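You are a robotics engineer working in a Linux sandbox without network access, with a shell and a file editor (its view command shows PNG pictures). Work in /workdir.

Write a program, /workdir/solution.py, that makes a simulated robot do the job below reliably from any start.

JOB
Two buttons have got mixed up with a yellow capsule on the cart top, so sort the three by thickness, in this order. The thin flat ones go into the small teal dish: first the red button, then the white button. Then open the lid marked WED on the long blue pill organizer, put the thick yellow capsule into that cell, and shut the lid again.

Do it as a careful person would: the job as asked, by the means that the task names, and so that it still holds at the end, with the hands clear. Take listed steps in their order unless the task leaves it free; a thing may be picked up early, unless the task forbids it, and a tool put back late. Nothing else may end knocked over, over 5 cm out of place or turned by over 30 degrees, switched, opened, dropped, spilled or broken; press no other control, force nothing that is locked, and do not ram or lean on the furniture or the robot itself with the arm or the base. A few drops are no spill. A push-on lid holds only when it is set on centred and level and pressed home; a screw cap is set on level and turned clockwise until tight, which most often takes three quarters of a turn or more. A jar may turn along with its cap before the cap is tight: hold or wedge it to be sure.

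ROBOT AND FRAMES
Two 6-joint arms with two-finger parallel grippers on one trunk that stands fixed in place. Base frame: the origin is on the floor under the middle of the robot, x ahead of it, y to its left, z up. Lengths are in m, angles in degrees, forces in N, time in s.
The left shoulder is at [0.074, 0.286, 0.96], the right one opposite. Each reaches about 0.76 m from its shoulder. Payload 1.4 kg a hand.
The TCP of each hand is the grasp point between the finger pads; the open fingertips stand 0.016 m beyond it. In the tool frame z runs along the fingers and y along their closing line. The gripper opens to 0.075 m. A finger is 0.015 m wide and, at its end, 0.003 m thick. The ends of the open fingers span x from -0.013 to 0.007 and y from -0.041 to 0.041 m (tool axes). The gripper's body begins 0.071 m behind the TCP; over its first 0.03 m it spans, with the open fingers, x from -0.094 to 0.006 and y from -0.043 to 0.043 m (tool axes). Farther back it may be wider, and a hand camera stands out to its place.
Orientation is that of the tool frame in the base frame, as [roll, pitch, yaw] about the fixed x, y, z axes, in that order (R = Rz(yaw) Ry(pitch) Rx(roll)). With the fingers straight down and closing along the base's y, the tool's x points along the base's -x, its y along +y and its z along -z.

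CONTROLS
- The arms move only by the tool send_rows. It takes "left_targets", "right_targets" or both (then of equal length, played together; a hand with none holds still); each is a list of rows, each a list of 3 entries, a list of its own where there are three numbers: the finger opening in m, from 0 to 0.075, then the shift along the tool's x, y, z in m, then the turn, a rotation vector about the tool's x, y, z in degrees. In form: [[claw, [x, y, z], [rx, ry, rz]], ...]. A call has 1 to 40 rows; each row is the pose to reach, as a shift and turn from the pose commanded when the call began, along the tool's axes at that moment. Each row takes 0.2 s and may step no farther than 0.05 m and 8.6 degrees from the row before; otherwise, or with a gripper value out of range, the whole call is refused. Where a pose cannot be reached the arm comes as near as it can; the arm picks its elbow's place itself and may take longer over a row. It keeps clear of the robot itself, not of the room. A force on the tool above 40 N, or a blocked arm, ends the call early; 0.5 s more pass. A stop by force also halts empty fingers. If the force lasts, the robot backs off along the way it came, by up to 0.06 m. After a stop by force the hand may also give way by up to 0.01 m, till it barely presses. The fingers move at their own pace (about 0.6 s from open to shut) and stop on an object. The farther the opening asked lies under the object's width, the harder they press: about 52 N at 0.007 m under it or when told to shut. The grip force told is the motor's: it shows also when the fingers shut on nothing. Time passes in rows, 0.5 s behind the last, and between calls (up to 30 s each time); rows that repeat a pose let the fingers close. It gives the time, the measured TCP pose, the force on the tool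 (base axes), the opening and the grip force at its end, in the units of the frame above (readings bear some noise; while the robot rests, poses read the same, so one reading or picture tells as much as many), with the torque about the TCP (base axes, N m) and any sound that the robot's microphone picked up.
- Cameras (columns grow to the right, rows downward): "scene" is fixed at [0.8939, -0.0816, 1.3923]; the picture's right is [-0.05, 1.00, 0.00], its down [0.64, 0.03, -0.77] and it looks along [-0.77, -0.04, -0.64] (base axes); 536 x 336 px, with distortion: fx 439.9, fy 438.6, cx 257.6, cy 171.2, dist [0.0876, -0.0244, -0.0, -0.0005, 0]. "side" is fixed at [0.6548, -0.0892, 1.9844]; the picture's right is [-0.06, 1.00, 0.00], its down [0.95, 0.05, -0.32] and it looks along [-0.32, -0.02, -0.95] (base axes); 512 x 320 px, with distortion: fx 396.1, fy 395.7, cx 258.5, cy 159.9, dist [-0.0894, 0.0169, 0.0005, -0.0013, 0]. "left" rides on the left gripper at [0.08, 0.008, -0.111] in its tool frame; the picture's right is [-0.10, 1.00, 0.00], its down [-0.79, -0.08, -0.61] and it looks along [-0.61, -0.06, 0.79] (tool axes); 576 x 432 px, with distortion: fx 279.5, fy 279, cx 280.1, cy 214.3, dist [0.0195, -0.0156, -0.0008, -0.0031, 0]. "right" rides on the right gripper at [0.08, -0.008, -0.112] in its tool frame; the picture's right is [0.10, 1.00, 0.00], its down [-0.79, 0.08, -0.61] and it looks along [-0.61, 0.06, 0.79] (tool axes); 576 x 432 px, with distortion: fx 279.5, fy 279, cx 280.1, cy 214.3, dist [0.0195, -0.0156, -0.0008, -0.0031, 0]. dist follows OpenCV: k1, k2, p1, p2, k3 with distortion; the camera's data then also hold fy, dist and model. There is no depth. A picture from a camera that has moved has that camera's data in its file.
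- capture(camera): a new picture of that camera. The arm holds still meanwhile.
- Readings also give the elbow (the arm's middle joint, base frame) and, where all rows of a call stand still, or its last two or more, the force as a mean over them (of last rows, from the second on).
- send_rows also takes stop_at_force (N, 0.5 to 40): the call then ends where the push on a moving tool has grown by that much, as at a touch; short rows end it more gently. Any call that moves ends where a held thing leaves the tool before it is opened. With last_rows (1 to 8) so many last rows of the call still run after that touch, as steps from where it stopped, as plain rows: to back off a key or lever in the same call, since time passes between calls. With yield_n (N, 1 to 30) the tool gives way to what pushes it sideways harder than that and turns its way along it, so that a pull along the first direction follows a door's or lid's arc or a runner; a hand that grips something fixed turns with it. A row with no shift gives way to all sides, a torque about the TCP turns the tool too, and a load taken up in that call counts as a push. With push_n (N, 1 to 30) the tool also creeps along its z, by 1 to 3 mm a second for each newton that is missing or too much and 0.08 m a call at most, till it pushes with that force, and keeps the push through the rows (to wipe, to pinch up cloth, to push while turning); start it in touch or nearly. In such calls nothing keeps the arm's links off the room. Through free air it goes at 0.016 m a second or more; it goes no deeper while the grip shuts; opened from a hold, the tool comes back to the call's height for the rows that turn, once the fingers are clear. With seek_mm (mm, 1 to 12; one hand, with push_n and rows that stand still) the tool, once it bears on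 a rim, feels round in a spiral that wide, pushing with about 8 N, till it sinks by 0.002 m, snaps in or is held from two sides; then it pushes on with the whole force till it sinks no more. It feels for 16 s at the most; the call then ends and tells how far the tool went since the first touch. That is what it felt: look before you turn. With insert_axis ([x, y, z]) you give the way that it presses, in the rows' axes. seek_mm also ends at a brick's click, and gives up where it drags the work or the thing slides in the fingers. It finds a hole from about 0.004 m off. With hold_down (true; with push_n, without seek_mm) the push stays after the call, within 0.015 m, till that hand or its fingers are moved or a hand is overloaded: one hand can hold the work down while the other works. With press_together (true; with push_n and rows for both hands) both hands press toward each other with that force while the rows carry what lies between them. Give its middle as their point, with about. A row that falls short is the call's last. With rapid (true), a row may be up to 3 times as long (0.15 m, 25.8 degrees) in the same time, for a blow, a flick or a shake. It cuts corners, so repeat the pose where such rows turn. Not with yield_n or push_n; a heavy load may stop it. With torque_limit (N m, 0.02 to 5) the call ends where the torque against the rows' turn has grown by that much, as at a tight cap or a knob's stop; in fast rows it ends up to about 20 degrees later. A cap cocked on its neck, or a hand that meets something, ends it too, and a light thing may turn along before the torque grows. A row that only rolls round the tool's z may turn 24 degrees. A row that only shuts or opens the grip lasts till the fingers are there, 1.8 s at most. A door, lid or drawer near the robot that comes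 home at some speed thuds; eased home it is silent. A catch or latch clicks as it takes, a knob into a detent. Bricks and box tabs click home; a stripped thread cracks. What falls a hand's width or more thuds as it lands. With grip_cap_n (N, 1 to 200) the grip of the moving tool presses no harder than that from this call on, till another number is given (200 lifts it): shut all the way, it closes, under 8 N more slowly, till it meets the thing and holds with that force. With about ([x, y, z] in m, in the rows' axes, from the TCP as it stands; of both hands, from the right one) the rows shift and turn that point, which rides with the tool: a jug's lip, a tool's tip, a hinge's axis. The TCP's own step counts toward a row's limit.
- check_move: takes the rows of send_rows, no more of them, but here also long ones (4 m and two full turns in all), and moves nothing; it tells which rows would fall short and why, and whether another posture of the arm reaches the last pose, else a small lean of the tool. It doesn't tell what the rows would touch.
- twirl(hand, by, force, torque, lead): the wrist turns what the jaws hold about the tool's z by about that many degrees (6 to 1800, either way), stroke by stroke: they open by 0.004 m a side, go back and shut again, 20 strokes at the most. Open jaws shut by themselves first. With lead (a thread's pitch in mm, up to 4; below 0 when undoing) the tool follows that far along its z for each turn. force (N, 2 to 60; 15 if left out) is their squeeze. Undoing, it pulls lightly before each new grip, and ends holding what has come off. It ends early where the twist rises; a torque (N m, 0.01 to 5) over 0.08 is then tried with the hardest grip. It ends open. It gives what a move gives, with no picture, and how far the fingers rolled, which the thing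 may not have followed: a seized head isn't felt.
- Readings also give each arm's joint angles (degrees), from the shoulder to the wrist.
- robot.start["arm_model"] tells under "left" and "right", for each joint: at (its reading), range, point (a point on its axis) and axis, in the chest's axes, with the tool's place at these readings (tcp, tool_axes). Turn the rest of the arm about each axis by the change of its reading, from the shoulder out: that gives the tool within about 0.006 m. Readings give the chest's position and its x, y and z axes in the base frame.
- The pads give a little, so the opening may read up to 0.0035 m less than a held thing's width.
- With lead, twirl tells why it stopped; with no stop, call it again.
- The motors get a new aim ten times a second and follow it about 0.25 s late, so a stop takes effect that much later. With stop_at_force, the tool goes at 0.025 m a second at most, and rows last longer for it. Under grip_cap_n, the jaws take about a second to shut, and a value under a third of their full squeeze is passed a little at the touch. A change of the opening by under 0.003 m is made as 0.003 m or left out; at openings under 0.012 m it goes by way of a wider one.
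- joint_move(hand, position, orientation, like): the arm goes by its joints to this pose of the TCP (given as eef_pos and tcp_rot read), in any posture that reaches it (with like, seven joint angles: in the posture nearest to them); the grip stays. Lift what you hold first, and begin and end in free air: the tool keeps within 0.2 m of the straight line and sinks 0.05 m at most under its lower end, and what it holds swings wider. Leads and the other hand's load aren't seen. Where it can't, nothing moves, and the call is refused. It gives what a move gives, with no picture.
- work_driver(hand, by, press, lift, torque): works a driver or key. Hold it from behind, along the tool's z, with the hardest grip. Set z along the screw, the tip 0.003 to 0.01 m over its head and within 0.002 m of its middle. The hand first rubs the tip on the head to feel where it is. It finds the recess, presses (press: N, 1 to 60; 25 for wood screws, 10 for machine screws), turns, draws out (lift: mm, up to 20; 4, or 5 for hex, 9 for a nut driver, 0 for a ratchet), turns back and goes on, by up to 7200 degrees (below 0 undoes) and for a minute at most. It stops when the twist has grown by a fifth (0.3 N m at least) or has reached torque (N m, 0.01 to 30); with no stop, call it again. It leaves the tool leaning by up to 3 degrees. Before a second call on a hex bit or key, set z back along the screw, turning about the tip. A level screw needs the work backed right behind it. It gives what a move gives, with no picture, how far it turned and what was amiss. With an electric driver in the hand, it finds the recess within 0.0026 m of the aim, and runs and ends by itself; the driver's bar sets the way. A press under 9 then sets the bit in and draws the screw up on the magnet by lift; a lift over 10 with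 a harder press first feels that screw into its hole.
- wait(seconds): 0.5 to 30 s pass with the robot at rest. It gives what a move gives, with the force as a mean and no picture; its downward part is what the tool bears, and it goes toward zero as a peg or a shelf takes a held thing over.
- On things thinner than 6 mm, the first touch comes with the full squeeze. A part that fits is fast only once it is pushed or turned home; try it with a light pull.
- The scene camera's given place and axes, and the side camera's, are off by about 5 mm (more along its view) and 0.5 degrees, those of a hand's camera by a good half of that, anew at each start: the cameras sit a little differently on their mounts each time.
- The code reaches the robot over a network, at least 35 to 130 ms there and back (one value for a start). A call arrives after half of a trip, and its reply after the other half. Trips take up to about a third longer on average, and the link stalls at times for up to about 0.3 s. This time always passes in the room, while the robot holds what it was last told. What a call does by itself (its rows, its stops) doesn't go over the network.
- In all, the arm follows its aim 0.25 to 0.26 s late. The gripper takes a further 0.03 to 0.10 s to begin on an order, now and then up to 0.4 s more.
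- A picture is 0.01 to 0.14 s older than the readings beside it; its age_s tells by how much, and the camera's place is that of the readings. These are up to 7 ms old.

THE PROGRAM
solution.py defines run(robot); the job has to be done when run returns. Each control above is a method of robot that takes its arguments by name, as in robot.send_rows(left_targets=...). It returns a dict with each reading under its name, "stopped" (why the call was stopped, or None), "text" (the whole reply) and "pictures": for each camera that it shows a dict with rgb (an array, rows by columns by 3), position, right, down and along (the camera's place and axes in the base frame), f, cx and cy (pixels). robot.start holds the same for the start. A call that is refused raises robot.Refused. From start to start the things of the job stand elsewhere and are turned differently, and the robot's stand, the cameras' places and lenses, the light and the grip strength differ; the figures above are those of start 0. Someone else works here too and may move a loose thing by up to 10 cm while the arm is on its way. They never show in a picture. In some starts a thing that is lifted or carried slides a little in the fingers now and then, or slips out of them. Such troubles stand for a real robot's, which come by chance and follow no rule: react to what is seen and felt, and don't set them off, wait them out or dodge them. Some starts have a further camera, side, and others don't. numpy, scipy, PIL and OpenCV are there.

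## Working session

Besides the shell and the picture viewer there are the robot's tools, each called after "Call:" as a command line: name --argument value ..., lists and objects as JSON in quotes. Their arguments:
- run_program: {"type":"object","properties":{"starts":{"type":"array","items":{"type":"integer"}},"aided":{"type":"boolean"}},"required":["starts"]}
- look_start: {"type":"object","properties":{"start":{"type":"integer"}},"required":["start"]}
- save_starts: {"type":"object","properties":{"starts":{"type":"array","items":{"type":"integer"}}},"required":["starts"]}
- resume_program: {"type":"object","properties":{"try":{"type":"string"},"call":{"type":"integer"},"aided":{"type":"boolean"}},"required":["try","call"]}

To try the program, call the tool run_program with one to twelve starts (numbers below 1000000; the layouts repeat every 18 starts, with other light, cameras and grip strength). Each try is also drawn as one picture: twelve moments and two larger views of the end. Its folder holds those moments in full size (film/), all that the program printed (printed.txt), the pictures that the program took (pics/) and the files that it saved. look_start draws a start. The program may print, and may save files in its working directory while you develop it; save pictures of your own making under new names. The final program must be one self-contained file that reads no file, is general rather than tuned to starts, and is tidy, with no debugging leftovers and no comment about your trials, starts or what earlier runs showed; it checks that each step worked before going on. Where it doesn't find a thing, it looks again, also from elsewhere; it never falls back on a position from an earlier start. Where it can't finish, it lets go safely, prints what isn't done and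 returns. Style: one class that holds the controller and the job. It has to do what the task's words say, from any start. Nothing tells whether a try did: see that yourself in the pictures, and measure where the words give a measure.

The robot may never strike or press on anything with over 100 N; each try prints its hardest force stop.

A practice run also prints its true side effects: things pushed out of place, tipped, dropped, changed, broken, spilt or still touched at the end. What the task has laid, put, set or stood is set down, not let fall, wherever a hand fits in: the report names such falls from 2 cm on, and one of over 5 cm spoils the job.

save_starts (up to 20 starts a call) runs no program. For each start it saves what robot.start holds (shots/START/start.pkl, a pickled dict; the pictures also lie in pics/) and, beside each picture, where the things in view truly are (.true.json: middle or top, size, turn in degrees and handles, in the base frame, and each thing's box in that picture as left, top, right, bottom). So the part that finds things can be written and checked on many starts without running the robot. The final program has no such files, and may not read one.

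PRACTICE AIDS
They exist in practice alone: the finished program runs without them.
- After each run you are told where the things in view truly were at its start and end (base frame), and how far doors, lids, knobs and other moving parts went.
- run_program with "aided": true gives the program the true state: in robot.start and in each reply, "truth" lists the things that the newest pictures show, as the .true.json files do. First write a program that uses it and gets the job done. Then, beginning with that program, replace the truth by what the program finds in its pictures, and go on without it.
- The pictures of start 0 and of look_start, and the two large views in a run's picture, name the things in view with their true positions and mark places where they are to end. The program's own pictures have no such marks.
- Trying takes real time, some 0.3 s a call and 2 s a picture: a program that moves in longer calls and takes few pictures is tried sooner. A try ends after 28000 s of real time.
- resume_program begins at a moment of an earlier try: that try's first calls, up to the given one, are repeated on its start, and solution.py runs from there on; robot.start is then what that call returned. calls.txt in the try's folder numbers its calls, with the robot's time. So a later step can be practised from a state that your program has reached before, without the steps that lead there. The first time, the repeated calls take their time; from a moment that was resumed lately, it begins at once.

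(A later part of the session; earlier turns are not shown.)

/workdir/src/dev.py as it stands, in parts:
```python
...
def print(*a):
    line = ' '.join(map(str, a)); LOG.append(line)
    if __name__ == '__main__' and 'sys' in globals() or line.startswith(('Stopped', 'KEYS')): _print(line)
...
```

View /workdir/view/a.png

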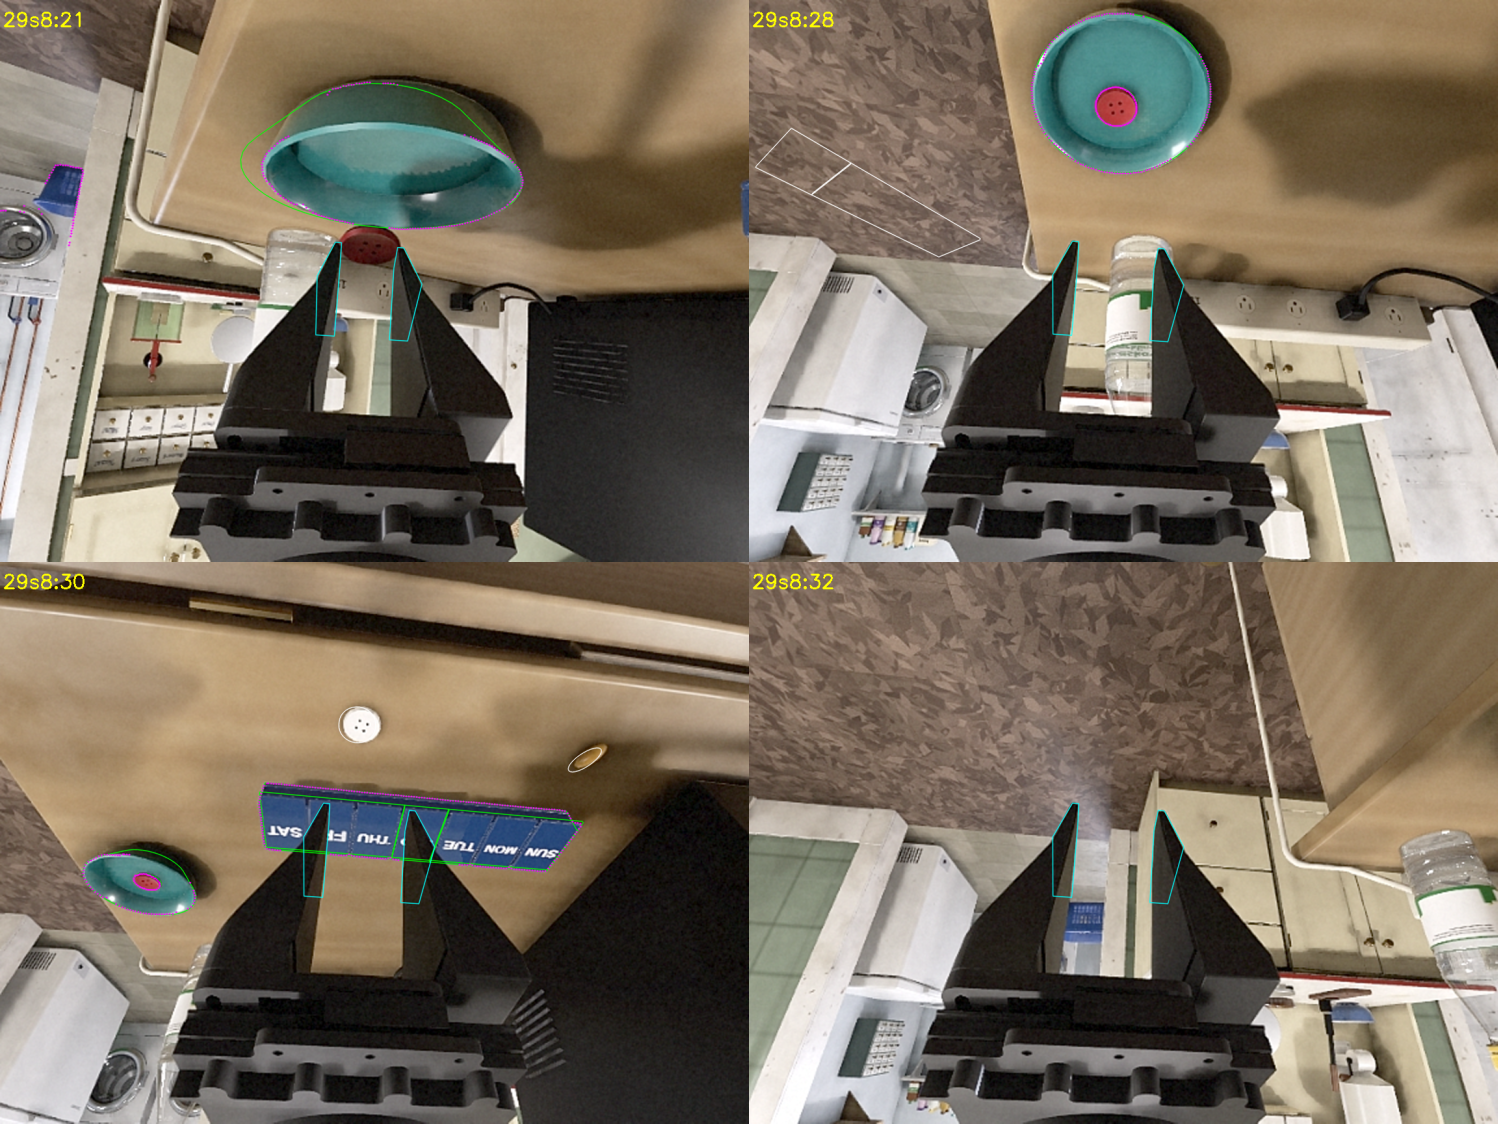

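```bash
cd /workdir && sed -n '/== open_lid/,/== fill_cell/p' runs/029_start7/log.txt | cut -c1-230
```

```text
== open_lid #52
#53 t=130.0 right tip to [ 260. -280.  150.] miss [ 0.5 -0.3  1.4] 0.4deg F [2.6, 1.2, 1.1] 
   plan left {'gap': 0.075, 'room': 0.1, 'merit': 12.0, 'left_over': 17.583} lean 10 head 0
#54 t=136.9 left tip to [430.4  76.8 120. ] miss [ 1.3 -0.1  0.9] 0.5deg F [-4.1, 3.5, -2.6] 
#55 look left err [-0.2  8.   2.4  3.9 -1.3 -1.6] A org[1.8 6.6] dis[ 0.9 -1.7] red[ 1.4 -2.1] whi[ 1.1 -2.7] cap[-0.4 -0.5]
#56 left grip (0.075,) -> 0.075 0.1 tip [-67.7   9.  123.4] org [([0.498, 0.07, 0.812], -90.0, 0)] lid [-0.0] 
   plan left {'gap': 0.075, 'room': 0.042, 'merit': 12.0, 'left_over': 45.286} lean 25 head 0
#57 t=144.0 left tip to [489.8  76.6  70. ] miss [-1.3 -3.6  1.7] 0.3deg F [-0.6, 0.2, 1.2] 
#58 look left err [-0.2  7.8  2.7  4.1 -1.2 -1.2] A org[2.  7.7] whi[ 0.6 -4.6] tips [ 1.9 -1.7  1. ] True
   plan left {'gap': 0.075, 'room': 0.114, 'merit': 12.0, 'left_over': 30.1} lean 10 head 0
#59 t=149.5 left tip to [367.4 186.  120. ] miss [-1.3  0.4 -1.6] 0.5deg F [4.0, -1.4, -0.8] 
#60 look left err [ 0.1  8.3  1.3  3.9 -0.8 -1.7] A org[1.4 6.3] whi[ 1.8 -2.5] cap[-0.1 -0.3]
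   plan left {'gap': 0.026, 'room': 0.015, 'merit': 12.0, 'left_over': 27.336} lean 65 head -3
   plan left {'gap': 0.075, 'room': 0.093, 'merit': 12.0, 'left_over': 8.474} lean 10 head 0
#61 t=156.9 left tip to [479.4  76.3 120. ] miss [1.8 3.6 0.8] 0.2deg F [-7.0, 4.5, -1.9] 
#62 look left err [-1.7  9.6  2.9  3.9 -2.4 -1.6] A org[2.8 6.9] red[ 0.  -3.6] whi[ 1.2 -4. ]
   LID 0 org [([0.498, 0.07, 0.812], -90.0, 0)] lid [-0.0] 
   plan left {'gap': 0.026, 'room': 0.015, 'merit': 12.0, 'left_over': 26.986} lean 65 head -3
#63 left grip (0.026,) -> 0.026 0.0 tip [-20.8   3.9 122.5] org [([0.498, 0.07, 0.812], -90.0, 0)] lid [-0.0] 
#65 t=172.0 left tip to [425.9  21.7  65. ] miss [-2.6  0.4 -4.8] 0.6deg F [0.0, 0.9, 1.9] 
== hold_organizer #65
   plan right {'gap': 0.0, 'room': 0.041, 'merit': 12.0, 'left_over': 36.002} lean 34 head 75
#66 right grip (0.0, 20.0) -> 0.0 29.8 tip [-244.  -356.5  150.9] 
#67 t=181.8 right tip to [489.   -1.1  60.6] miss [ 0.2  0.6 -1.8] 0.3deg F [0.5, 0.1, 2.1] 
#68 look left err [-0.9 10.5 -0.5  4.1 -0.8 -0.9] A org[2.  6.1]
#69 t=184.1 right tip to [484.9  -1.4  37.6] miss [ 0.5 -1.   0.6] 0.6deg F [5.2, 1.6, -0.6] 
#70 t=186.0 right tip to [484.9  -1.4  28.6] miss [0.8 0.  3.3] 0.3deg F [3.4, 1.8, -0.2] 
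#71 bear right [-0. -0. -8.] F [-3.3, -1.8, 10.1] tip [-15.3 -79.7  27.9] org [([0.498, 0.07, 0.812], -90.0, 0)] lid [-0.0] 
#72 bear right [ -0.  -0. -16.] F [-1.2, -0.7, 20.0] tip [-15.5 -80.7  26.4] org [([0.498, 0.07, 0.812], -90.0, 0)] lid [-0.0] 
#73 look left err [-1.1 10.4 -0.5  4.1 -0.9 -0.9] A org[2.2 6.1]
== undo_catch 0.0 #73
#74 t=195.1 left tip to [444.4  55.8  35. ] miss [-0.8 -0.9  0.7] 0.3deg F [0.1, -1.5, 1.8] 
#75 t=196.9 left tip to [453.4  55.4  25. ] miss [ 4.1 -2.2  3.2] 1.0deg F [-1.8, 0.9, 3.9] 
#76 t=198.4 left tip to [453.4  55.4  25. ] miss [ 0.5  1.4 -0.9] 0.3deg F [1.1, -1.3, -3.2] 
#77 t=200.0 left tip to [453.4  55.4  25. ] miss [-0.7  0.7 -1.1] 0.3deg F [0.9, -0.2, -2.3] 
#78 t=201.5 left tip to [453.4  55.4  25. ] miss [-0.5  0.4  0.8] 0.1deg F [1.1, 0.1, -2.5] 
#79 t=204.1 left tip to [475.8  54.6  25. ] miss [-1.7  0.  -0.2] 0.4deg F [-3.5, 1.5, 2.1] 
#80 left grip (0.02,) -> 0.02 0.0 tip [-25.8 -23.3  22.6] org [([0.499, 0.07, 0.812], -90.0, 0)] lid [-0.0] 
#81 bear left [-0. -0. -5.] F [-0.6, 1.4, 3.3] tip [-28.3 -23.1  20. ] org [([0.499, 0.07, 0.812], -90.0, 0)] lid [-0.0] 
#82 bear left [ -0.  -0. -12.] F [1.1, -0.2, 9.7] tip [-30.1 -23.5  16.7] org [([0.499, 0.07, 0.812], -90.0, 0)] lid [-0.0] 
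#83 left grip (0.0165, 55.0) -> 0.018 5.7 tip [-28.8 -25.   17.3] org [([0.499, 0.07, 0.812], -90.0, 0)] lid [-0.0] 
#84 left grip (0.013, 55.0) -> 0.0141 10.5 tip [-28.4 -24.8  18.5] org [([0.501, 0.07, 0.812], -91.0, 0)] lid [0.1] 
   #85 AT morning pill organizer [0.51, 0.069, 0.822] -94.0
   #85 |  stopped in row 4 (left hand): the held thing left the tool; the commanded pose is now the  
#85 left grip (0.0095, 55.0) -> 0.0046 25.8 tip [-16.1 -25.2  43. ] org [([0.51, 0.069, 0.822], -94.0, 17)] lid [3.3] 
#86 left grip (0.026,) -> 0.0257 0.0 tip [-23.7 -24.5  27.2] org [([0.506, 0.069, 0.812], -94.0, 0)] lid [6.5] 
   #87 AT morning pill organizer [0.486, 0.066, 0.812] -102.0
#87 t=220.4 left tip to [434.4  56.2  45. ] miss [ -8.5   2.2 -18. ] 6.7deg F [2.5, -1.1, -2.7] 
#88 left grip (0.04,) -> 0.0398 0.0 tip [-75.5 -19.4  25.5] org [([0.486, 0.066, 0.812], -102.0, 0)] lid [6.5] 
#89 bear right [ -0.  -0. -14.] F [-0.6, -1.7, 18.4] tip [-13.  -84.4  26.6] org [([0.486, 0.066, 0.812], -102.0, 0)] lid [6.3] 
#90 look left err [ 0.5 14.5 -1.7  2.5 -0.2 -0.1]  org[-0.2 10.1]
== swing_lid #90
#91 t=229.9 left tip to [445.8  69.8  32.9] miss [-11.8   1.8 -11.1] 5.2deg F [-2.4, -0.6, 4.3] 
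#92 t=231.7 left tip to [445.8  69.8  32.9] miss [ -5.7   4.9 -11.3] 3.6deg F [-4.4, 2.1, 4.8] 
#93 t=233.4 left tip to [445.8  69.8  32.9] miss [ -3.8   4.3 -11.6] 3.1deg F [-5.8, 1.8, 4.9] 
#94 t=235.2 left tip to [445.8  69.8  32.9] miss [-3.2  3.8 -8.7] 3.0deg F [0.0, -0.6, -2.1] 
#95 t=237.4 left tip to [463.6  67.   32.9] miss [ -7.9   2.8 -11.5] 2.6deg F [-6.1, 1.9, 5.3] 
#96 t=240.5 left tip to [470.4  66.9  64.7] miss [ -5.7  -0.7 -16.6] 3.7deg F [-1.2, -0.3, -3.2] 
#97 t=243.9 left tip to [445.8  69.8  32.9] miss [ -4.    2.1 -10.3] 3.6deg F [3.2, -1.2, -2.6] 
#98 t=247.0 left tip to [427.8  77.8 106.9] miss [ 0.4 -2.3 -9.1] 3.1deg F [1.6, 0.6, -2.9] 
#99 bear right [-0. -0. -3.] F [-3.4, -1.7, 9.3] tip [  2.  -82.5  27.7] org [([0.486, 0.067, 0.812], -102.0, 0)] lid [11.5] 
#100 t=252.7 right tip to [487.9  -6.4  77.7] miss [ -7.3   1.2 -11.6] 2.3deg F [0.0, -0.4, -2.1] 
#101 t=261.2 right tip to [ 260. -280.  150.] miss [0.7 2.6 8.3] 0.9deg F [2.7, 1.3, 1.0] 
   plan left {'gap': 0.04, 'room': 0.093, 'merit': 12.0, 'left_over': 10.382} lean 10 head 0
#103 t=273.4 left tip to [465.8  76.1 120. ] miss [ -1.8  -4.5 -39.4] 7.0deg F [-8.0, 3.4, -2.0] 
#104 look left err [-1.1 10.7  4.9  3.8 -0.7 -0.6] A org[-0.6 10.8] whi[ 7.2 -2.4]
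   LID 0 org [([0.486, 0.067, 0.812], -102.0, 0)] lid [11.5] 
   plan left {'gap': 0.026, 'room': 0.015, 'merit': 12.0, 'left_over': 28.492} lean 65 head -13
#105 left grip (0.026,) -> 0.0257 0.1 tip [-22.4 -12.   87. ] org [([0.486, 0.067, 0.812], -102.0, 0)] lid [11.5] 
#107 t=288.4 left tip to [401.9  36.7  65. ] miss [-8.4  8.1  1.2] 2.5deg F [0.1, 1.0, 2.5] 
== hold_organizer #107
   plan right {'gap': 0.0, 'room': 0.056, 'merit': 12.0, 'left_over': 51.718} lean 34 head 65
#108 right grip (0.0, 20.0) -> 0.0 30.2 tip [-160.7 -390.3  158.3] 
#109 t=296.5 right tip to [460.    3.1  60.6] miss [ -9.3  -6.8 -22.9] 2.9deg F [0.6, -0.7, 1.3] 
#110 look left err [-2.  12.6  0.7  3.6  0.4  0.5] A org[0.4 8.4]
#111 t=298.5 right tip to [458.6   1.5  37.6] miss [-1.2  1.3  2.2] 0.9deg F [4.7, 1.9, -0.4] 
#112 t=300.0 right tip to [458.6   1.5  37.6] miss [1.7 1.8 1.8] 0.6deg F [-3.3, -1.9, -0.5] 
#113 t=301.6 right tip to [458.6   1.5  37.6] miss [-0.   0.3 -0.3] 0.1deg F [1.4, -0.7, 1.3] 
#114 t=303.5 right tip to [458.6   1.5  28.6] miss [-0.3 -0.4  0. ] 0.1deg F [-0.6, -0.3, 1.6] 
#115 bear right [-0. -0. -8.] F [-2.8, -2.4, 9.4] tip [-28.5 -74.6  27.1] org [([0.486, 0.067, 0.812], -102.0, 0)] lid [11.4] 
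#116 bear right [ -0.  -0. -16.] F [-3.5, -4.3, 17.1] tip [-28.6 -75.5  25.9] org [([0.487, 0.067, 0.812], -102.0, 0)] lid [11.4] 
#117 look left err [-2.3 12.4  0.7  3.7  0.3  0.7] A org[-0.3  8.6]
== undo_catch 0.002 #117
#118 t=311.8 left tip to [428.6  67.   35. ] miss [-13.5  10.4 -15.8] 5.9deg F [-4.2, 0.2, 4.6] 
#119 t=313.8 left tip to [428.6  67.   35. ] miss [ -6.7   6.5 -16.2] 4.2deg F [-2.5, 2.4, 4.7] 
#120 t=315.7 left tip to [428.6  67.   35. ] miss [-0.3  0.2  5.3] 1.4deg F [0.6, 0.7, -2.7] 
#121 t=317.7 left tip to [428.6  67.   35. ] miss [-10.5   7.6 -16.3] 4.2deg F [-0.9, 0.1, 4.8] 
#122 t=319.6 left tip to [437.4  65.1  25. ] miss [-5.8  5.1 -6.7] 1.6deg F [-5.3, 2.5, 7.0] 
#123 t=321.4 left tip to [437.4  65.1  25. ] miss [-2.6  2.1 -6.6] 1.6deg F [-4.2, 3.2, 4.8] 
#124 t=322.9 left tip to [437.4  65.1  25. ] miss [-2.2  2.4 -6.5] 1.7deg F [-4.7, 3.4, 5.0] 
#125 t=324.5 left tip to [437.4  65.1  25. ] miss [-1.7  1.7 -6.5] 1.5deg F [-3.8, 2.8, 5.0] 
   #126 AT morning pill organizer [0.502, 0.064, 0.812] -107.0
#126 t=327.3 left tip to [459.4  60.5  25. ] miss [-9.6 -1.  -6.8] 2.0deg F [-12.0, 4.9, 9.0] 
#127 left grip (0.02,) -> 0.0191 0.1 tip [-33.1 -23.5  15.5] org [([0.502, 0.064, 0.812], -107.0, 0)] lid [10.8] 
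#128 bear left [-0. -0. -5.] F [-0.1, -1.1, 7.0] tip [-38.7 -16.3  13.6] org [([0.502, 0.064, 0.812], -107.0, 0)] lid [10.7] 
   #129 |  stopped in row 14 (left hand): the arm was blocked (hand on something outside); the comman 
#129 bear left [ -0.  -0. -12.] F [-0.5, -0.9, 1.0] tip [-35.8 -18.7  23.7] org [([0.503, 0.064, 0.812], -107.0, 0)] lid [10.6] 
#130 left grip (0.0165, 55.0) -> 0.0165 0.1 tip [-33.6 -25.2  17.7] org [([0.503, 0.064, 0.812], -107.0, 0)] lid [10.6] 
#131 left grip (0.013, 55.0) -> 0.0125 0.0 tip [-35.5 -24.   14.3] org [([0.503, 0.064, 0.812], -107.0, 0)] lid [10.6] 
#132 left grip (0.0095, 55.0) -> 0.009 0.1 tip [-36.5 -24.2  12.5] org [([0.503, 0.064, 0.812], -107.0, 0)] lid [10.6] 
#133 left grip (0.026,) -> 0.026 0.0 tip [-33.4 -25.8  19.6] org [([0.503, 0.064, 0.812], -107.0, 0)] lid [10.6] 
#134 t=344.0 left tip to [418.8  69.1  45. ] miss [ 1.   2.9 -7.6] 2.2deg F [1.9, -0.5, -3.4] 
#135 left grip (0.04,) -> 0.04 0.0 tip [-65.8 -16.3  36.7] org [([0.503, 0.064, 0.812], -107.0, 0)] lid [10.5] 
#136 bear right [ -0.  -0. -14.] F [-0.3, -1.3, 14.8] tip [-18.4 -75.1  25.9] org [([0.503, 0.064, 0.812], -107.0, 0)] lid [10.4] 
#137 look left err [-3.6 14.6 -1.1  2.9  0.8  1.8]  org[-0.6 11.6]
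== swing_lid #137
   #138 |  stopped in row 3 (left hand): the force on the tool passed its limit at 40 N (the readings 
#138 t=350.8 left tip to [462.   72.9  32.9] miss [-35.9   1.   -9.2] 5.0deg F [-0.7, 0.4, 0.1] NOT OK
   #139 AT morning pill organizer [0.511, 0.062, 0.812] -107.0
#139 t=354.1 left tip to [479.4  68.5  32.9] miss [ 1.8 -1.  -2.9] 1.3deg F [-2.6, 0.2, 2.6] 
#140 t=356.9 left tip to [486.2  67.8  64.7] miss [ 5.9 -3.6 14.5] 3.8deg F [-0.4, -0.5, -3.7] 
#141 t=360.3 left tip to [545.4  52.8  91.9] miss [ 4.8 -2.  -0.9] 2.1deg F [-3.8, 1.5, 1.5] 
#142 t=364.1 left tip to [444.8  82.4 106.9] miss [ 3.4 -0.3  9.1] 2.7deg F [3.4, -1.2, -1.7] 
#143 bear right [-0. -0. -3.] F [0.6, 1.0, 2.6] tip [-28.1 -78.1  27.3] org [([0.515, 0.061, 0.812], -107.0, 0)] lid [108.6] 
#144 t=368.0 right tip to [474.2  -2.5  77.3] miss [6.7 1.8 8.2] 1.7deg F [-0.4, -0.5, -2.0] 
#145 t=375.0 right tip to [ 260. -280.  150.] miss [ 5.1 -3.5  6. ] 3.0deg F [1.4, 0.8, 0.0] 
   plan left {'gap': 0.04, 'room': 0.062, 'merit': 10.5, 'left_over': 18.417} lean 15 head 0
#147 t=387.0 left tip to [482.4  75.6 120. ] miss [ -1.2  -1.7 -10.2] 1.2deg F [-5.9, 4.2, -2.8] 
#148 look left err [-6.2 13.2  3.5  4.  -0.8  1.3] A org[-5.7 12.3] red[10.3 -4.7] whi[11.  -2.9]
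   LID 112 org [([0.515, 0.061, 0.812], -107.0, 0)] lid [108.7] 
== fill_cell #148
```

```bash
cd /workdir && sed -n '/== open_lid/,/== fill_cell/p' runs/029_start10/log.txt | grep -E "undo|grip|bear left|\||LID|swing" | cut -c1-200
```

```text
#59 left grip (0.075,) -> 0.0751 0.0 tip [-64.9  -4.4 117.1] org [([0.44, 0.07, 0.812], -90.0, 0)] lid [-0.0] 
   LID 0 org [([0.44, 0.07, 0.812], -90.0, 0)] lid [-0.0] 
#66 left grip (0.026,) -> 0.0263 0.1 tip [-24.9  -1.6 118.2] org [([0.44, 0.07, 0.812], -90.0, 0)] lid [-0.0] 
#69 right grip (0.0, 20.0) -> 0.0 27.7 tip [-184.9 -351.8  150.7] 
== undo_catch 0.0 #76
#80 left grip (0.02,) -> 0.0204 0.4 tip [-27.1 -22.7  21.6] org [([0.441, 0.07, 0.812], -90.0, 0)] lid [-0.0] 
#81 bear left [-0. -0. -5.] F [0.7, 0.4, 2.3] tip [-32.4 -19.9  12.7] org [([0.441, 0.071, 0.812], -90.0, 0)] lid [-0.0] 
#82 bear left [ -0.  -0. -12.] F [-0.2, 0.4, 9.9] tip [-33.9 -19.4  10.3] org [([0.441, 0.071, 0.812], -90.0, 0)] lid [-0.0] 
#83 left grip (0.0165, 55.0) -> 0.0174 3.5 tip [-32.8 -20.   10.9] org [([0.441, 0.071, 0.812], -90.0, 0)] lid [-0.0] 
#84 left grip (0.013, 55.0) -> 0.0129 3.7 tip [-31.9 -20.9  12.7] org [([0.441, 0.071, 0.812], -90.0, 0)] lid [-0.0] 
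#85 left grip (0.0095, 55.0) -> 0.0107 4.1 tip [-32.  -21.5  13.5] org [([0.441, 0.071, 0.812], -90.0, 0)] lid [-0.0] 
#86 left grip (0.026,) -> 0.0263 3.2 tip [-34.6 -19.2   8.4] org [([0.441, 0.071, 0.812], -90.0, 0)] lid [-0.0] 
#88 left grip (0.04,) -> 0.04 0.1 tip [-65.7 -22.6  45.6] org [([0.442, 0.071, 0.812], -90.0, 0)] lid [-0.0] 
== swing_lid #90
   LID 0 org [([0.444, 0.072, 0.812], -91.0, 0)] lid [-0.0] 
#102 left grip (0.026,) -> 0.0259 0.1 tip [-27.6  -3.3 123.5] org [([0.444, 0.072, 0.812], -91.0, 0)] lid [-0.0] 
#105 right grip (0.0, 20.0) -> 0.0 27.5 tip [-187.3 -354.8  151.5] 
== undo_catch 0.002 #112
#117 left grip (0.02,) -> 0.02 0.0 tip [-27.  -18.9  20.3] org [([0.445, 0.073, 0.812], -91.0, 0)] lid [-0.0] 
#118 bear left [-0. -0. -5.] F [0.5, -0.6, 4.0] tip [-31.3 -17.   12.9] org [([0.445, 0.073, 0.812], -91.0, 0)] lid [-0.0] 
#119 bear left [ -0.  -0. -12.] F [0.0, 0.1, 9.3] tip [-33.  -16.6  10.4] org [([0.446, 0.073, 0.812], -91.0, 0)] lid [-0.0] 
#120 left grip (0.0165, 55.0) -> 0.017 3.4 tip [-32.  -16.9  11. ] org [([0.446, 0.073, 0.812], -91.0, 0)] lid [-0.0] 
#121 left grip (0.013, 55.0) -> 0.0137 3.7 tip [-31.4 -18.   12.4] org [([0.446, 0.073, 0.812], -91.0, 0)] lid [-0.0] 
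#122 left grip (0.0095, 55.0) -> 0.0104 6.0 tip [-30.9 -18.6  13.5] org [([0.446, 0.073, 0.812], -91.0, 0)] lid [0.1] 
#123 left grip (0.026,) -> 0.027 3.2 tip [-33.6 -16.    7.7] org [([0.446, 0.073, 0.812], -91.0, 0)] lid [-0.0] 
#125 left grip (0.04,) -> 0.0403 0.1 tip [-65.6 -21.5  45.4] org [([0.446, 0.074, 0.812], -91.0, 0)] lid [-0.0] 
== swing_lid #127
   LID 0 org [([0.447, 0.075, 0.812], -91.0, 0)] lid [-0.0] 
#139 left grip (0.026,) -> 0.0263 0.1 tip [-24.9  -5.4 123.5] org [([0.447, 0.075, 0.812], -91.0, 0)] lid [-0.0] 
#142 right grip (0.0, 20.0) -> 0.0 27.4 tip [-188.1 -358.7  152.8] 
== undo_catch -0.002 #149
#156 left grip (0.02,) -> 0.0204 0.2 tip [-26.6 -23.3  21.6] org [([0.449, 0.075, 0.812], -91.0, 0)] lid [0.0] 
#157 bear left [-0. -0. -5.] F [0.3, -0.5, 5.0] tip [-31.4 -19.4  13. ] org [([0.449, 0.076, 0.812], -91.0, 0)] lid [-0.0] 
#158 bear left [ -0.  -0. -12.] F [0.6, -0.5, 8.3] tip [-32.8 -19.2  10.4] org [([0.449, 0.076, 0.812], -91.0, 0)] lid [-0.0] 
#159 left grip (0.0165, 55.0) -> 0.0166 3.6 tip [-32.1 -20.4  11.7] org [([0.449, 0.076, 0.812], -91.0, 0)] lid [-0.0] 
#160 left grip (0.013, 55.0) -> 0.0133 3.6 tip [-31.1 -20.7  12.8] org [([0.449, 0.076, 0.812], -91.0, 0)] lid [-0.0] 
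#161 left grip (0.0095, 55.0) -> 0.01 8.0 tip [-30.5 -21.1  13.8] org [([0.449, 0.076, 0.812], -91.0, 0)] lid [0.1] 
#162 left grip (0.026,) -> 0.0266 3.1 tip [-33.6 -18.9   8.4] org [([0.449, 0.076, 0.812], -91.0, 0)] lid [-0.0] 
#164 left grip (0.04,) -> 0.04 0.0 tip [-64.9 -24.4  44.4] org [([0.449, 0.076, 0.812], -91.0, 0)] lid [-0.0] 
== swing_lid #166
   LID 0 org [([0.45, 0.078, 0.812], -90.0, 0)] lid [-0.0] 
#178 left grip (0.026,) -> 0.0259 0.2 tip [-25.6  -5.2 121.5] org [([0.45, 0.078, 0.812], -90.0, 0)] lid [-0.0] 
#181 right grip (0.0, 20.0) -> 0.0 27.4 tip [-194.8 -360.5  150.4] 
== undo_catch 0.004 #188
#194 left grip (0.02,) -> 0.02 0.0 tip [-28.2 -17.4  20.5] org [([0.451, 0.078, 0.812], -91.0, 0)] lid [-0.0] 
#195 bear left [-0. -0. -5.] F [1.3, 0.0, 2.0] tip [-33.  -14.3  12.7] org [([0.451, 0.078, 0.812], -90.0, 0)] lid [-0.0] 
#196 bear left [ -0.  -0. -12.] F [-0.5, 1.1, 8.6] tip [-34.8 -13.6   9.8] org [([0.451, 0.078, 0.812], -90.0, 0)] lid [-0.0] 
#197 left grip (0.0165, 55.0) -> 0.0174 3.9 tip [-34.1 -14.4  10.7] org [([0.451, 0.079, 0.812], -90.0, 0)] lid [-0.0] 
#198 left grip (0.013, 55.0) -> 0.0141 3.4 tip [-33.3 -15.1  12.1] org [([0.451, 0.079, 0.812], -90.0, 0)] lid [-0.0] 
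#199 left grip (0.0095, 55.0) -> 0.0104 3.6 tip [-32.7 -15.7  13.5] org [([0.451, 0.079, 0.812], -90.0, 0)] lid [-0.0] 
#200 left grip (0.006, 55.0) -> 0.007 8.3 tip [-31.7 -16.2  14.5] org [([0.452, 0.079, 0.812], -91.0, 0)] lid [2.0] 
#201 left grip (0.026,) -> 0.0263 2.7 tip [-35.6 -13.2   8.1] org [([0.452, 0.079, 0.812], -91.0, 0)] lid [-0.0] 
#203 left grip (0.04,) -> 0.04 0.0 tip [-66.  -18.6  44. ] org [([0.452, 0.079, 0.812], -90.0, 0)] lid [-0.0] 
== swing_lid #205
   LID 0 org [([0.453, 0.08, 0.812], -90.0, 0)] lid [-0.0] 
#217 left grip (0.026,) -> 0.0259 0.1 tip [-25.2  -4.  121.3] org [([0.453, 0.08, 0.812], -90.0, 0)] lid [-0.0] 
#220 right grip (0.0, 20.0) -> 0.0 26.9 tip [-197.6 -364.3  151.5] 
== undo_catch -0.004 #227
#234 left grip (0.02,) -> 0.02 0.0 tip [-26.8 -25.4  21.1] org [([0.454, 0.081, 0.812], -90.0, 0)] lid [-0.0] 
#235 bear left [-0. -0. -5.] F [0.0, 0.4, 4.9] tip [-31.8 -22.7  12.6] org [([0.454, 0.081, 0.812], -90.0, 0)] lid [-0.0] 
#236 bear left [ -0.  -0. -12.] F [0.8, 0.7, 8.6] tip [-32.8 -22.7  10.1] org [([0.454, 0.081, 0.812], -90.0, 0)] lid [-0.0] 
#237 left grip (0.0165, 55.0) -> 0.017 3.5 tip [-32.3 -23.2  11.5] org [([0.454, 0.081, 0.812], -90.0, 0)] lid [-0.0] 
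#238 left grip (0.013, 55.0) -> 0.0137 3.1 tip [-31.6 -23.8  12.4] org [([0.454, 0.081, 0.812], -90.0, 0)] lid [-0.0] 
#239 left grip (0.0095, 55.0) -> 0.0104 4.7 tip [-31.  -24.3  13.4] org [([0.454, 0.082, 0.812], -90.0, 0)] lid [0.0] 
#240 left grip (0.006, 55.0) -> 0.007 26.7 tip [-30.3 -24.5  14.5] org [([0.454, 0.082, 0.812], -90.0, 0)] lid [5.0] 
#241 left grip (0.026,) -> 0.0266 2.8 tip [-34.  -21.2   8. ] org [([0.454, 0.082, 0.812], -90.0, 0)] lid [4.9] 
#243 left grip (0.04,) -> 0.04 0.0 tip [-65.1 -28.1  45.5] org [([0.455, 0.082, 0.812], -90.0, 0)] lid [4.2] 
== swing_lid #245
   LID 100 org [([0.456, 0.083, 0.812], -90.0, 0)] lid [100.0] 
```

```bash
cd /workdir; ls runs/029_start7 runs/029_start7/film; sed -n 80,90p runs/029_start7/calls.txt | cut -c1-300
```

```text
runs/029_start7:
calls.txt
film
film.png
log.txt
o000_scene.jpg
o003_right.jpg
o006_right.jpg
o008_right.jpg
o011_right.jpg
o013_right.jpg
o020_right.jpg
o027_right.jpg
o029_right.jpg
o032_right.jpg
o034_right.jpg
o043_right.jpg
o052_right.jpg
o055_left.jpg
o058_left.jpg
o060_left.jpg
o062_left.jpg
o068_left.jpg
o073_left.jpg
o090_left.jpg
o104_left.jpg
o110_left.jpg
o117_left.jpg
o137_left.jpg
o148_left.jpg
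o150_left.jpg
o153_left.jpg
o155_left.jpg
o163_left.jpg
o165_left.jpg
o174_left.jpg
o176_left.jpg
o179_left.jpg
pics
printed.txt
shots.pkl
solution.py

runs/029_start7/film:
00_0s.png
01_23s.png
02_52s.png
03_72s.png
04_97s.png
05_130s.png
06_168s.png
07_215s.png
08_276s.png
09_332s.png
10_420s.png
11_517s.png
80 205.4 s send_rows
81 208.4 s send_rows
82 211.7 s send_rows
83 213.3 s send_rows
84 214.8 s send_rows
85 216.5 s send_rows
86 217.7 s send_rows
87 220.4 s send_rows
88 221.8 s send_rows
89 226.9 s send_rows
90 227.0 s capture
```

```bash
cd /workdir && for d in runs/024_start* runs/027_start* runs/029_start1[123] runs/029_start9; do [ -f $d/log.txt ] || continue; echo "-- $d"; sed -n '/== undo_catch/,/== swing/p' $d/log.txt | grep -E "undo|grip|bear left|\|" | sed 's/org \[(\[//; s/the commanded.*//' | cut -c1-150; done
```

```text
-- runs/024_start0
== undo_catch 0.0 #78
#83 left grip (0.0105, 45.0) -> 0.0108 3.4 tip [-25.  -23.8  26.4] 0.472, -0.027, 0.812], -91.0, 0)] lid [9.1] 
#84 left grip (0.04,) -> 0.0397 0.1 tip [-25.7 -24.6  26.8] 0.472, -0.027, 0.812], -90.0, 0)] lid [9.0] 
-- runs/024_start1
== undo_catch 0.0 #84
   #89 | stopped in row 5 (left hand): the held thing left the tool; 
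#89 left grip (0.0105, 45.0) -> 0.0109 0.0 tip [-19.3 -26.5  39.9] 0.483, 0.102, 0.812], -95.0, 0)] lid [19.8] [('thursday', 13.8)]
#90 left grip (0.04,) -> 0.0406 0.0 tip [-21.1 -25.8  35. ] 0.483, 0.102, 0.812], -95.0, 0)] lid [15.5] [('thursday', 8.8)]
-- runs/024_start2
-- runs/024_start3
== undo_catch 0.0 #106
#110 left grip (0.0105, 45.0) -> 0.0099 2.9 tip [-25.  -22.7  23.5] 0.502, 0.021, 0.812], -90.0, 0)] lid [7.8] 
#111 left grip (0.04,) -> 0.0399 0.0 tip [-25.  -22.8  23.5] 0.503, 0.021, 0.812], -90.0, 0)] lid [7.7] 
-- runs/027_start2
== undo_catch 0.0 #96
#103 left grip (0.02,) -> 0.0198 0.5 tip [-27.3 -26.2  26.1] 0.472, 0.06, 0.812], -90.0, 0)] lid [0.0] 
#104 bear left [-0. -0. -7.] F [0.9, -0.6, 3.5] tip [-30.9 -25.5  20.9] 0.472, 0.06, 0.812], -90.0, 0)] lid [-0.0] 
#105 left grip (0.0165, 55.0) -> 0.0165 2.2 tip [-29.7 -26.2  22.3] 0.472, 0.06, 0.812], -90.0, 0)] lid [-0.0] 
   #106 | stopped in row 4 (left hand): the held thing left the tool; 
#106 left grip (0.013, 55.0) -> 0.0128 0.7 tip [-27.8 -26.5  28.4] 0.474, 0.06, 0.812], -90.0, 1)] lid [6.7] 
#107 left grip (0.026,) -> 0.0257 0.0 tip [-28.7 -26.5  26.6] 0.474, 0.06, 0.812], -90.0, 0)] lid [6.7] 
#109 left grip (0.04,) -> 0.0396 0.1 tip [-67.  -22.4  42.4] 0.474, 0.06, 0.812], -90.0, 0)] lid [6.6] 
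-- runs/027_start4
== undo_catch 0.0 #83
#88 left grip (0.02,) -> 0.0205 0.0 tip [-25.3 -23.8  24.4] 0.473, 0.12, 0.812], -90.0, 0)] lid [-0.0] 
#89 bear left [-0. -0. -7.] F [1.0, -1.0, 5.5] tip [-28.  -24.5  20.2] 0.473, 0.12, 0.812], -90.0, 0)] lid [-0.0] 
#90 left grip (0.0165, 55.0) -> 0.0174 2.7 tip [-27.2 -25.4  21.8] 0.473, 0.12, 0.812], -90.0, 0)] lid [-0.0] 
   #91 | stopped in row 4 (left hand): the held thing left the tool; 
#91 left grip (0.013, 55.0) -> 0.0125 0.1 tip [-25.  -24.8  27.9] 0.476, 0.121, 0.813], -90.0, 2)] lid [12.2] 
#92 left grip (0.026,) -> 0.0265 0.0 tip [-25.3 -24.7  27.1] 0.476, 0.121, 0.812], -90.0, 0)] lid [11.9] 
#94 left grip (0.04,) -> 0.0395 0.0 tip [-65.8 -24.7  44.2] 0.476, 0.121, 0.812], -90.0, 0)] lid [11.9] 
-- runs/027_start5
== undo_catch 0.0 #76
#83 left grip (0.02,) -> 0.0196 0.1 tip [-26.5 -23.7  22.4] 0.471, 0.101, 0.812], -90.0, 0)] lid [-0.0] 
#84 bear left [-0. -0. -7.] F [0.8, -0.7, 3.8] tip [-27.7 -24.9  18.2] 0.472, 0.101, 0.812], -90.0, 0)] lid [-0.0] 
#85 left grip (0.0165, 55.0) -> 0.0172 2.3 tip [-27.4 -24.7  19.5] 0.472, 0.102, 0.812], -90.0, 0)] lid [-0.0] 
   #86 | stopped in row 2 (left hand): the held thing left the tool; 
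#86 left grip (0.013, 55.0) -> 0.0112 0.1 tip [-25.2 -25.   26.2] 0.474, 0.102, 0.812], -90.0, 1)] lid [9.2] 
#87 left grip (0.026,) -> 0.0264 0.1 tip [-26.6 -24.5  22.8] 0.474, 0.102, 0.812], -90.0, 0)] lid [8.8] 
#89 left grip (0.04,) -> 0.0404 0.1 tip [-63.9 -24.1  40.9] 0.474, 0.102, 0.812], -90.0, 0)] lid [8.8] 
-- runs/027_start6
== undo_catch 0.0 #84
#90 left grip (0.02,) -> 0.02 0.1 tip [-26.3 -21.3  21.6] 0.471, 0.198, 0.812], -90.0, 0)] lid [-0.0] 
#91 bear left [-0. -0. -7.] F [-0.6, 0.2, 3.3] tip [-27.9 -22.2  18.1] 0.471, 0.198, 0.812], -90.0, 0)] lid [-0.0] 
#92 left grip (0.0165, 55.0) -> 0.0167 1.3 tip [-27.7 -22.3  19.5] 0.471, 0.198, 0.812], -90.0, 0)] lid [-0.0] 
#93 left grip (0.013, 55.0) -> 0.0139 6.2 tip [-27.6 -22.5  20.4] 0.472, 0.198, 0.812], -90.0, 0)] lid [1.3] 
#94 left grip (0.0095, 55.0) -> 0.0099 2.3 tip [-27.1 -23.   22.2] 0.473, 0.198, 0.812], -90.0, 0)] lid [7.1] 
#95 left grip (0.026,) -> 0.0263 2.2 tip [-30.  -20.6  15.8] 0.473, 0.198, 0.812], -90.0, 0)] lid [7.0] 
#97 left grip (0.04,) -> 0.0399 0.0 tip [-64.3 -24.3  45.9] 0.473, 0.199, 0.812], -90.0, 0)] lid [6.9] 
-- runs/029_start11
== undo_catch 0.0 #76
#82 left grip (0.02,) -> 0.0204 0.0 tip [-26.1 -21.7  21.5] 0.449, 0.07, 0.812], -91.0, 0)] lid [-0.0] 
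#83 bear left [-0. -0. -5.] F [1.4, 0.0, 2.5] tip [-28.2 -20.4  17.9] 0.449, 0.071, 0.812], -91.0, 0)] lid [-0.0] 
#84 bear left [ -0.  -0. -12.] F [0.8, -0.7, 8.9] tip [-28.8 -20.4  15.6] 0.449, 0.071, 0.812], -90.0, 0)] lid [-0.0] 
#85 left grip (0.0165, 55.0) -> 0.0176 3.9 tip [-27.4 -21.1  16.6] 0.449, 0.071, 0.812], -90.0, 0)] lid [-0.0] 
#86 left grip (0.013, 55.0) -> 0.0144 10.4 tip [-27.7 -21.9  17.4] 0.45, 0.071, 0.812], -91.0, 0)] lid [0.2] 
   #87 |  stopped in row 3 (left hand): the held thing left the tool; 
#87 left grip (0.0095, 55.0) -> 0.0114 5.0 tip [-17.9 -23.4  36.9] 0.456, 0.071, 0.817], -92.0, 12)] lid [7.4] 
#88 left grip (0.026,) -> 0.0264 0.0 tip [-24.8 -22.3  23.8] 0.454, 0.071, 0.812], -91.0, 0)] lid [4.9] 
#90 left grip (0.04,) -> 0.0404 0.0 tip [-72.8 -21.2  30.5] 0.451, 0.07, 0.812], -92.0, 0)] lid [4.8] 
-- runs/029_start12
== undo_catch 0.0 #76
#81 left grip (0.02,) -> 0.0203 0.0 tip [-25.9 -23.1  21.7] 0.48, 0.07, 0.812], -91.0, 0)] lid [-0.0] 
#82 bear left [-0. -0. -5.] F [-0.9, 1.2, 6.6] tip [-27.9 -23.6  17.4] 0.48, 0.071, 0.812], -91.0, 0)] lid [-0.0] 
#83 bear left [ -0.  -0. -12.] F [-0.2, 0.5, 10.0] tip [-29.3 -24.3  14.8] 0.48, 0.071, 0.812], -91.0, 0)] lid [-0.0] 
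#84 left grip (0.0165, 55.0) -> 0.0179 5.2 tip [-27.7 -25.1  15.8] 0.481, 0.071, 0.812], -91.0, 0)] lid [-0.0] 
#85 left grip (0.013, 55.0) -> 0.0141 8.4 tip [-27.8 -25.6  16.9] 0.482, 0.071, 0.812], -91.0, 0)] lid [0.0] 
#86 left grip (0.0095, 55.0) -> 0.0123 22.9 tip [-27.9 -25.9  17.1] 0.482, 0.071, 0.812], -91.0, 0)] lid [0.4] 
#87 left grip (0.026,) -> 0.027 3.6 tip [-29.9 -23.6  12.1] 0.482, 0.071, 0.812], -91.0, 0)] lid [-0.0] 
#89 left grip (0.04,) -> 0.0403 0.1 tip [-63.2 -24.5  47. ] 0.483, 0.071, 0.812], -91.0, 0)] lid [-0.0] 
== undo_catch 0.002 #114
#121 left grip (0.02,) -> 0.0203 0.1 tip [-25.8 -19.7  21.1] 0.485, 0.072, 0.812], -92.0, 0)] lid [-0.0] 
#122 bear left [-0. -0. -5.] F [2.4, -2.5, 3.8] tip [-28.1 -18.7  18.9] 0.485, 0.072, 0.812], -92.0, 0)] lid [-0.0] 
#123 bear left [ -0.  -0. -12.] F [0.9, 0.0, 8.4] tip [-30.2 -18.9  15.2] 0.485, 0.072, 0.812], -92.0, 0)] lid [-0.0] 
#124 left grip (0.0165, 55.0) -> 0.0179 6.2 tip [-28.9 -20.3  16.2] 0.485, 0.072, 0.812], -92.0, 0)] lid [-0.0] 
#125 left grip (0.013, 55.0) -> 0.0146 10.1 tip [-28.5 -20.5  17.6] 0.487, 0.072, 0.812], -92.0, 0)] lid [0.0] 
   #126 |  stopped in row 2 (left hand): the held thing left the tool; 
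#126 left grip (0.0095, 55.0) -> 0.0093 3.1 tip [-25.8 -20.4  24.5] 0.49, 0.074, 0.812], -92.0, 0)] lid [6.6] 
#127 left grip (0.026,) -> 0.0264 0.1 tip [-25.9 -20.6  24.4] 0.49, 0.074, 0.812], -92.0, 0)] lid [6.6] 
#129 left grip (0.04,) -> 0.0405 0.1 tip [-68.2 -19.   41.7] 0.49, 0.074, 0.812], -92.0, 0)] lid [6.6] 
-- runs/029_start13
== undo_catch 0.0 #76
#83 left grip (0.02,) -> 0.02 0.4 tip [-27.3 -22.   20.8] 0.504, 0.121, 0.812], -90.0, 0)] lid [0.0] 
#84 bear left [-0. -0. -5.] F [0.9, -1.2, 5.3] tip [-30.1 -20.1  16.4] 0.504, 0.121, 0.812], -90.0, 0)] lid [-0.0] 
#85 bear left [ -0.  -0. -12.] F [1.8, -0.8, 9.5] tip [-31.5 -19.2  14. ] 0.504, 0.122, 0.812], -90.0, 0)] lid [-0.0] 
#86 left grip (0.0165, 55.0) -> 0.0174 3.4 tip [-30.1 -20.   14.8] 0.504, 0.122, 0.812], -90.0, 0)] lid [-0.0] 
   #87 |  stopped in row 2 (left hand): the held thing left the tool; 
#87 left grip (0.013, 55.0) -> 0.0125 0.0 tip [-27.3 -21.7  22.1] 0.506, 0.123, 0.812], -90.0, 0)] lid [5.7] 
#88 left grip (0.026,) -> 0.0255 0.0 tip [-29.3 -21.1  18.3] 0.506, 0.123, 0.812], -90.0, 0)] lid [5.7] 
#90 left grip (0.04,) -> 0.0395 0.1 tip [-68.3 -21.4  40.2] 0.506, 0.123, 0.812], -90.0, 0)] lid [5.7] 
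```

```bash
cd /workdir && cat > solution.py <<'E'
import numpy as np, time
def show(tag,o):
    T=[t for t in o.get('truth') or [] if 'organizer' in t['name'] or 'day lid' in t['name'] and abs(t['now'])>0.3]
    print(tag,o['time_s'],'L',o['left_eef_pos'],o['left_tcp_rot'],o['left_force'],o['left_finger_gap'],o['left_grasp_force'],'R',o['right_eef_pos'],o['right_force'],[(t['name'][-14:],t.get('centre'),t.get('yaw'),t.get('tilt')) if 'organizer' in t['name'][-10:] else (t['name'][-14:],t['now']) for t in T],o.get('heard'),'|',o['stopped'])
def run(robot):
    show('start',robot.start)
    z=[0,0,0]
    o=robot.send_rows(left_targets=[[0.0095,z,z]]*1,grip_cap_n=55); show('a',o)
    for i in range(3): show('w',robot.wait(seconds=0.5))
    o=robot.send_rows(left_targets=[[0.026,z,z]]*1,grip_cap_n=200); show('b',o)
E
```

```text
(no output)
```

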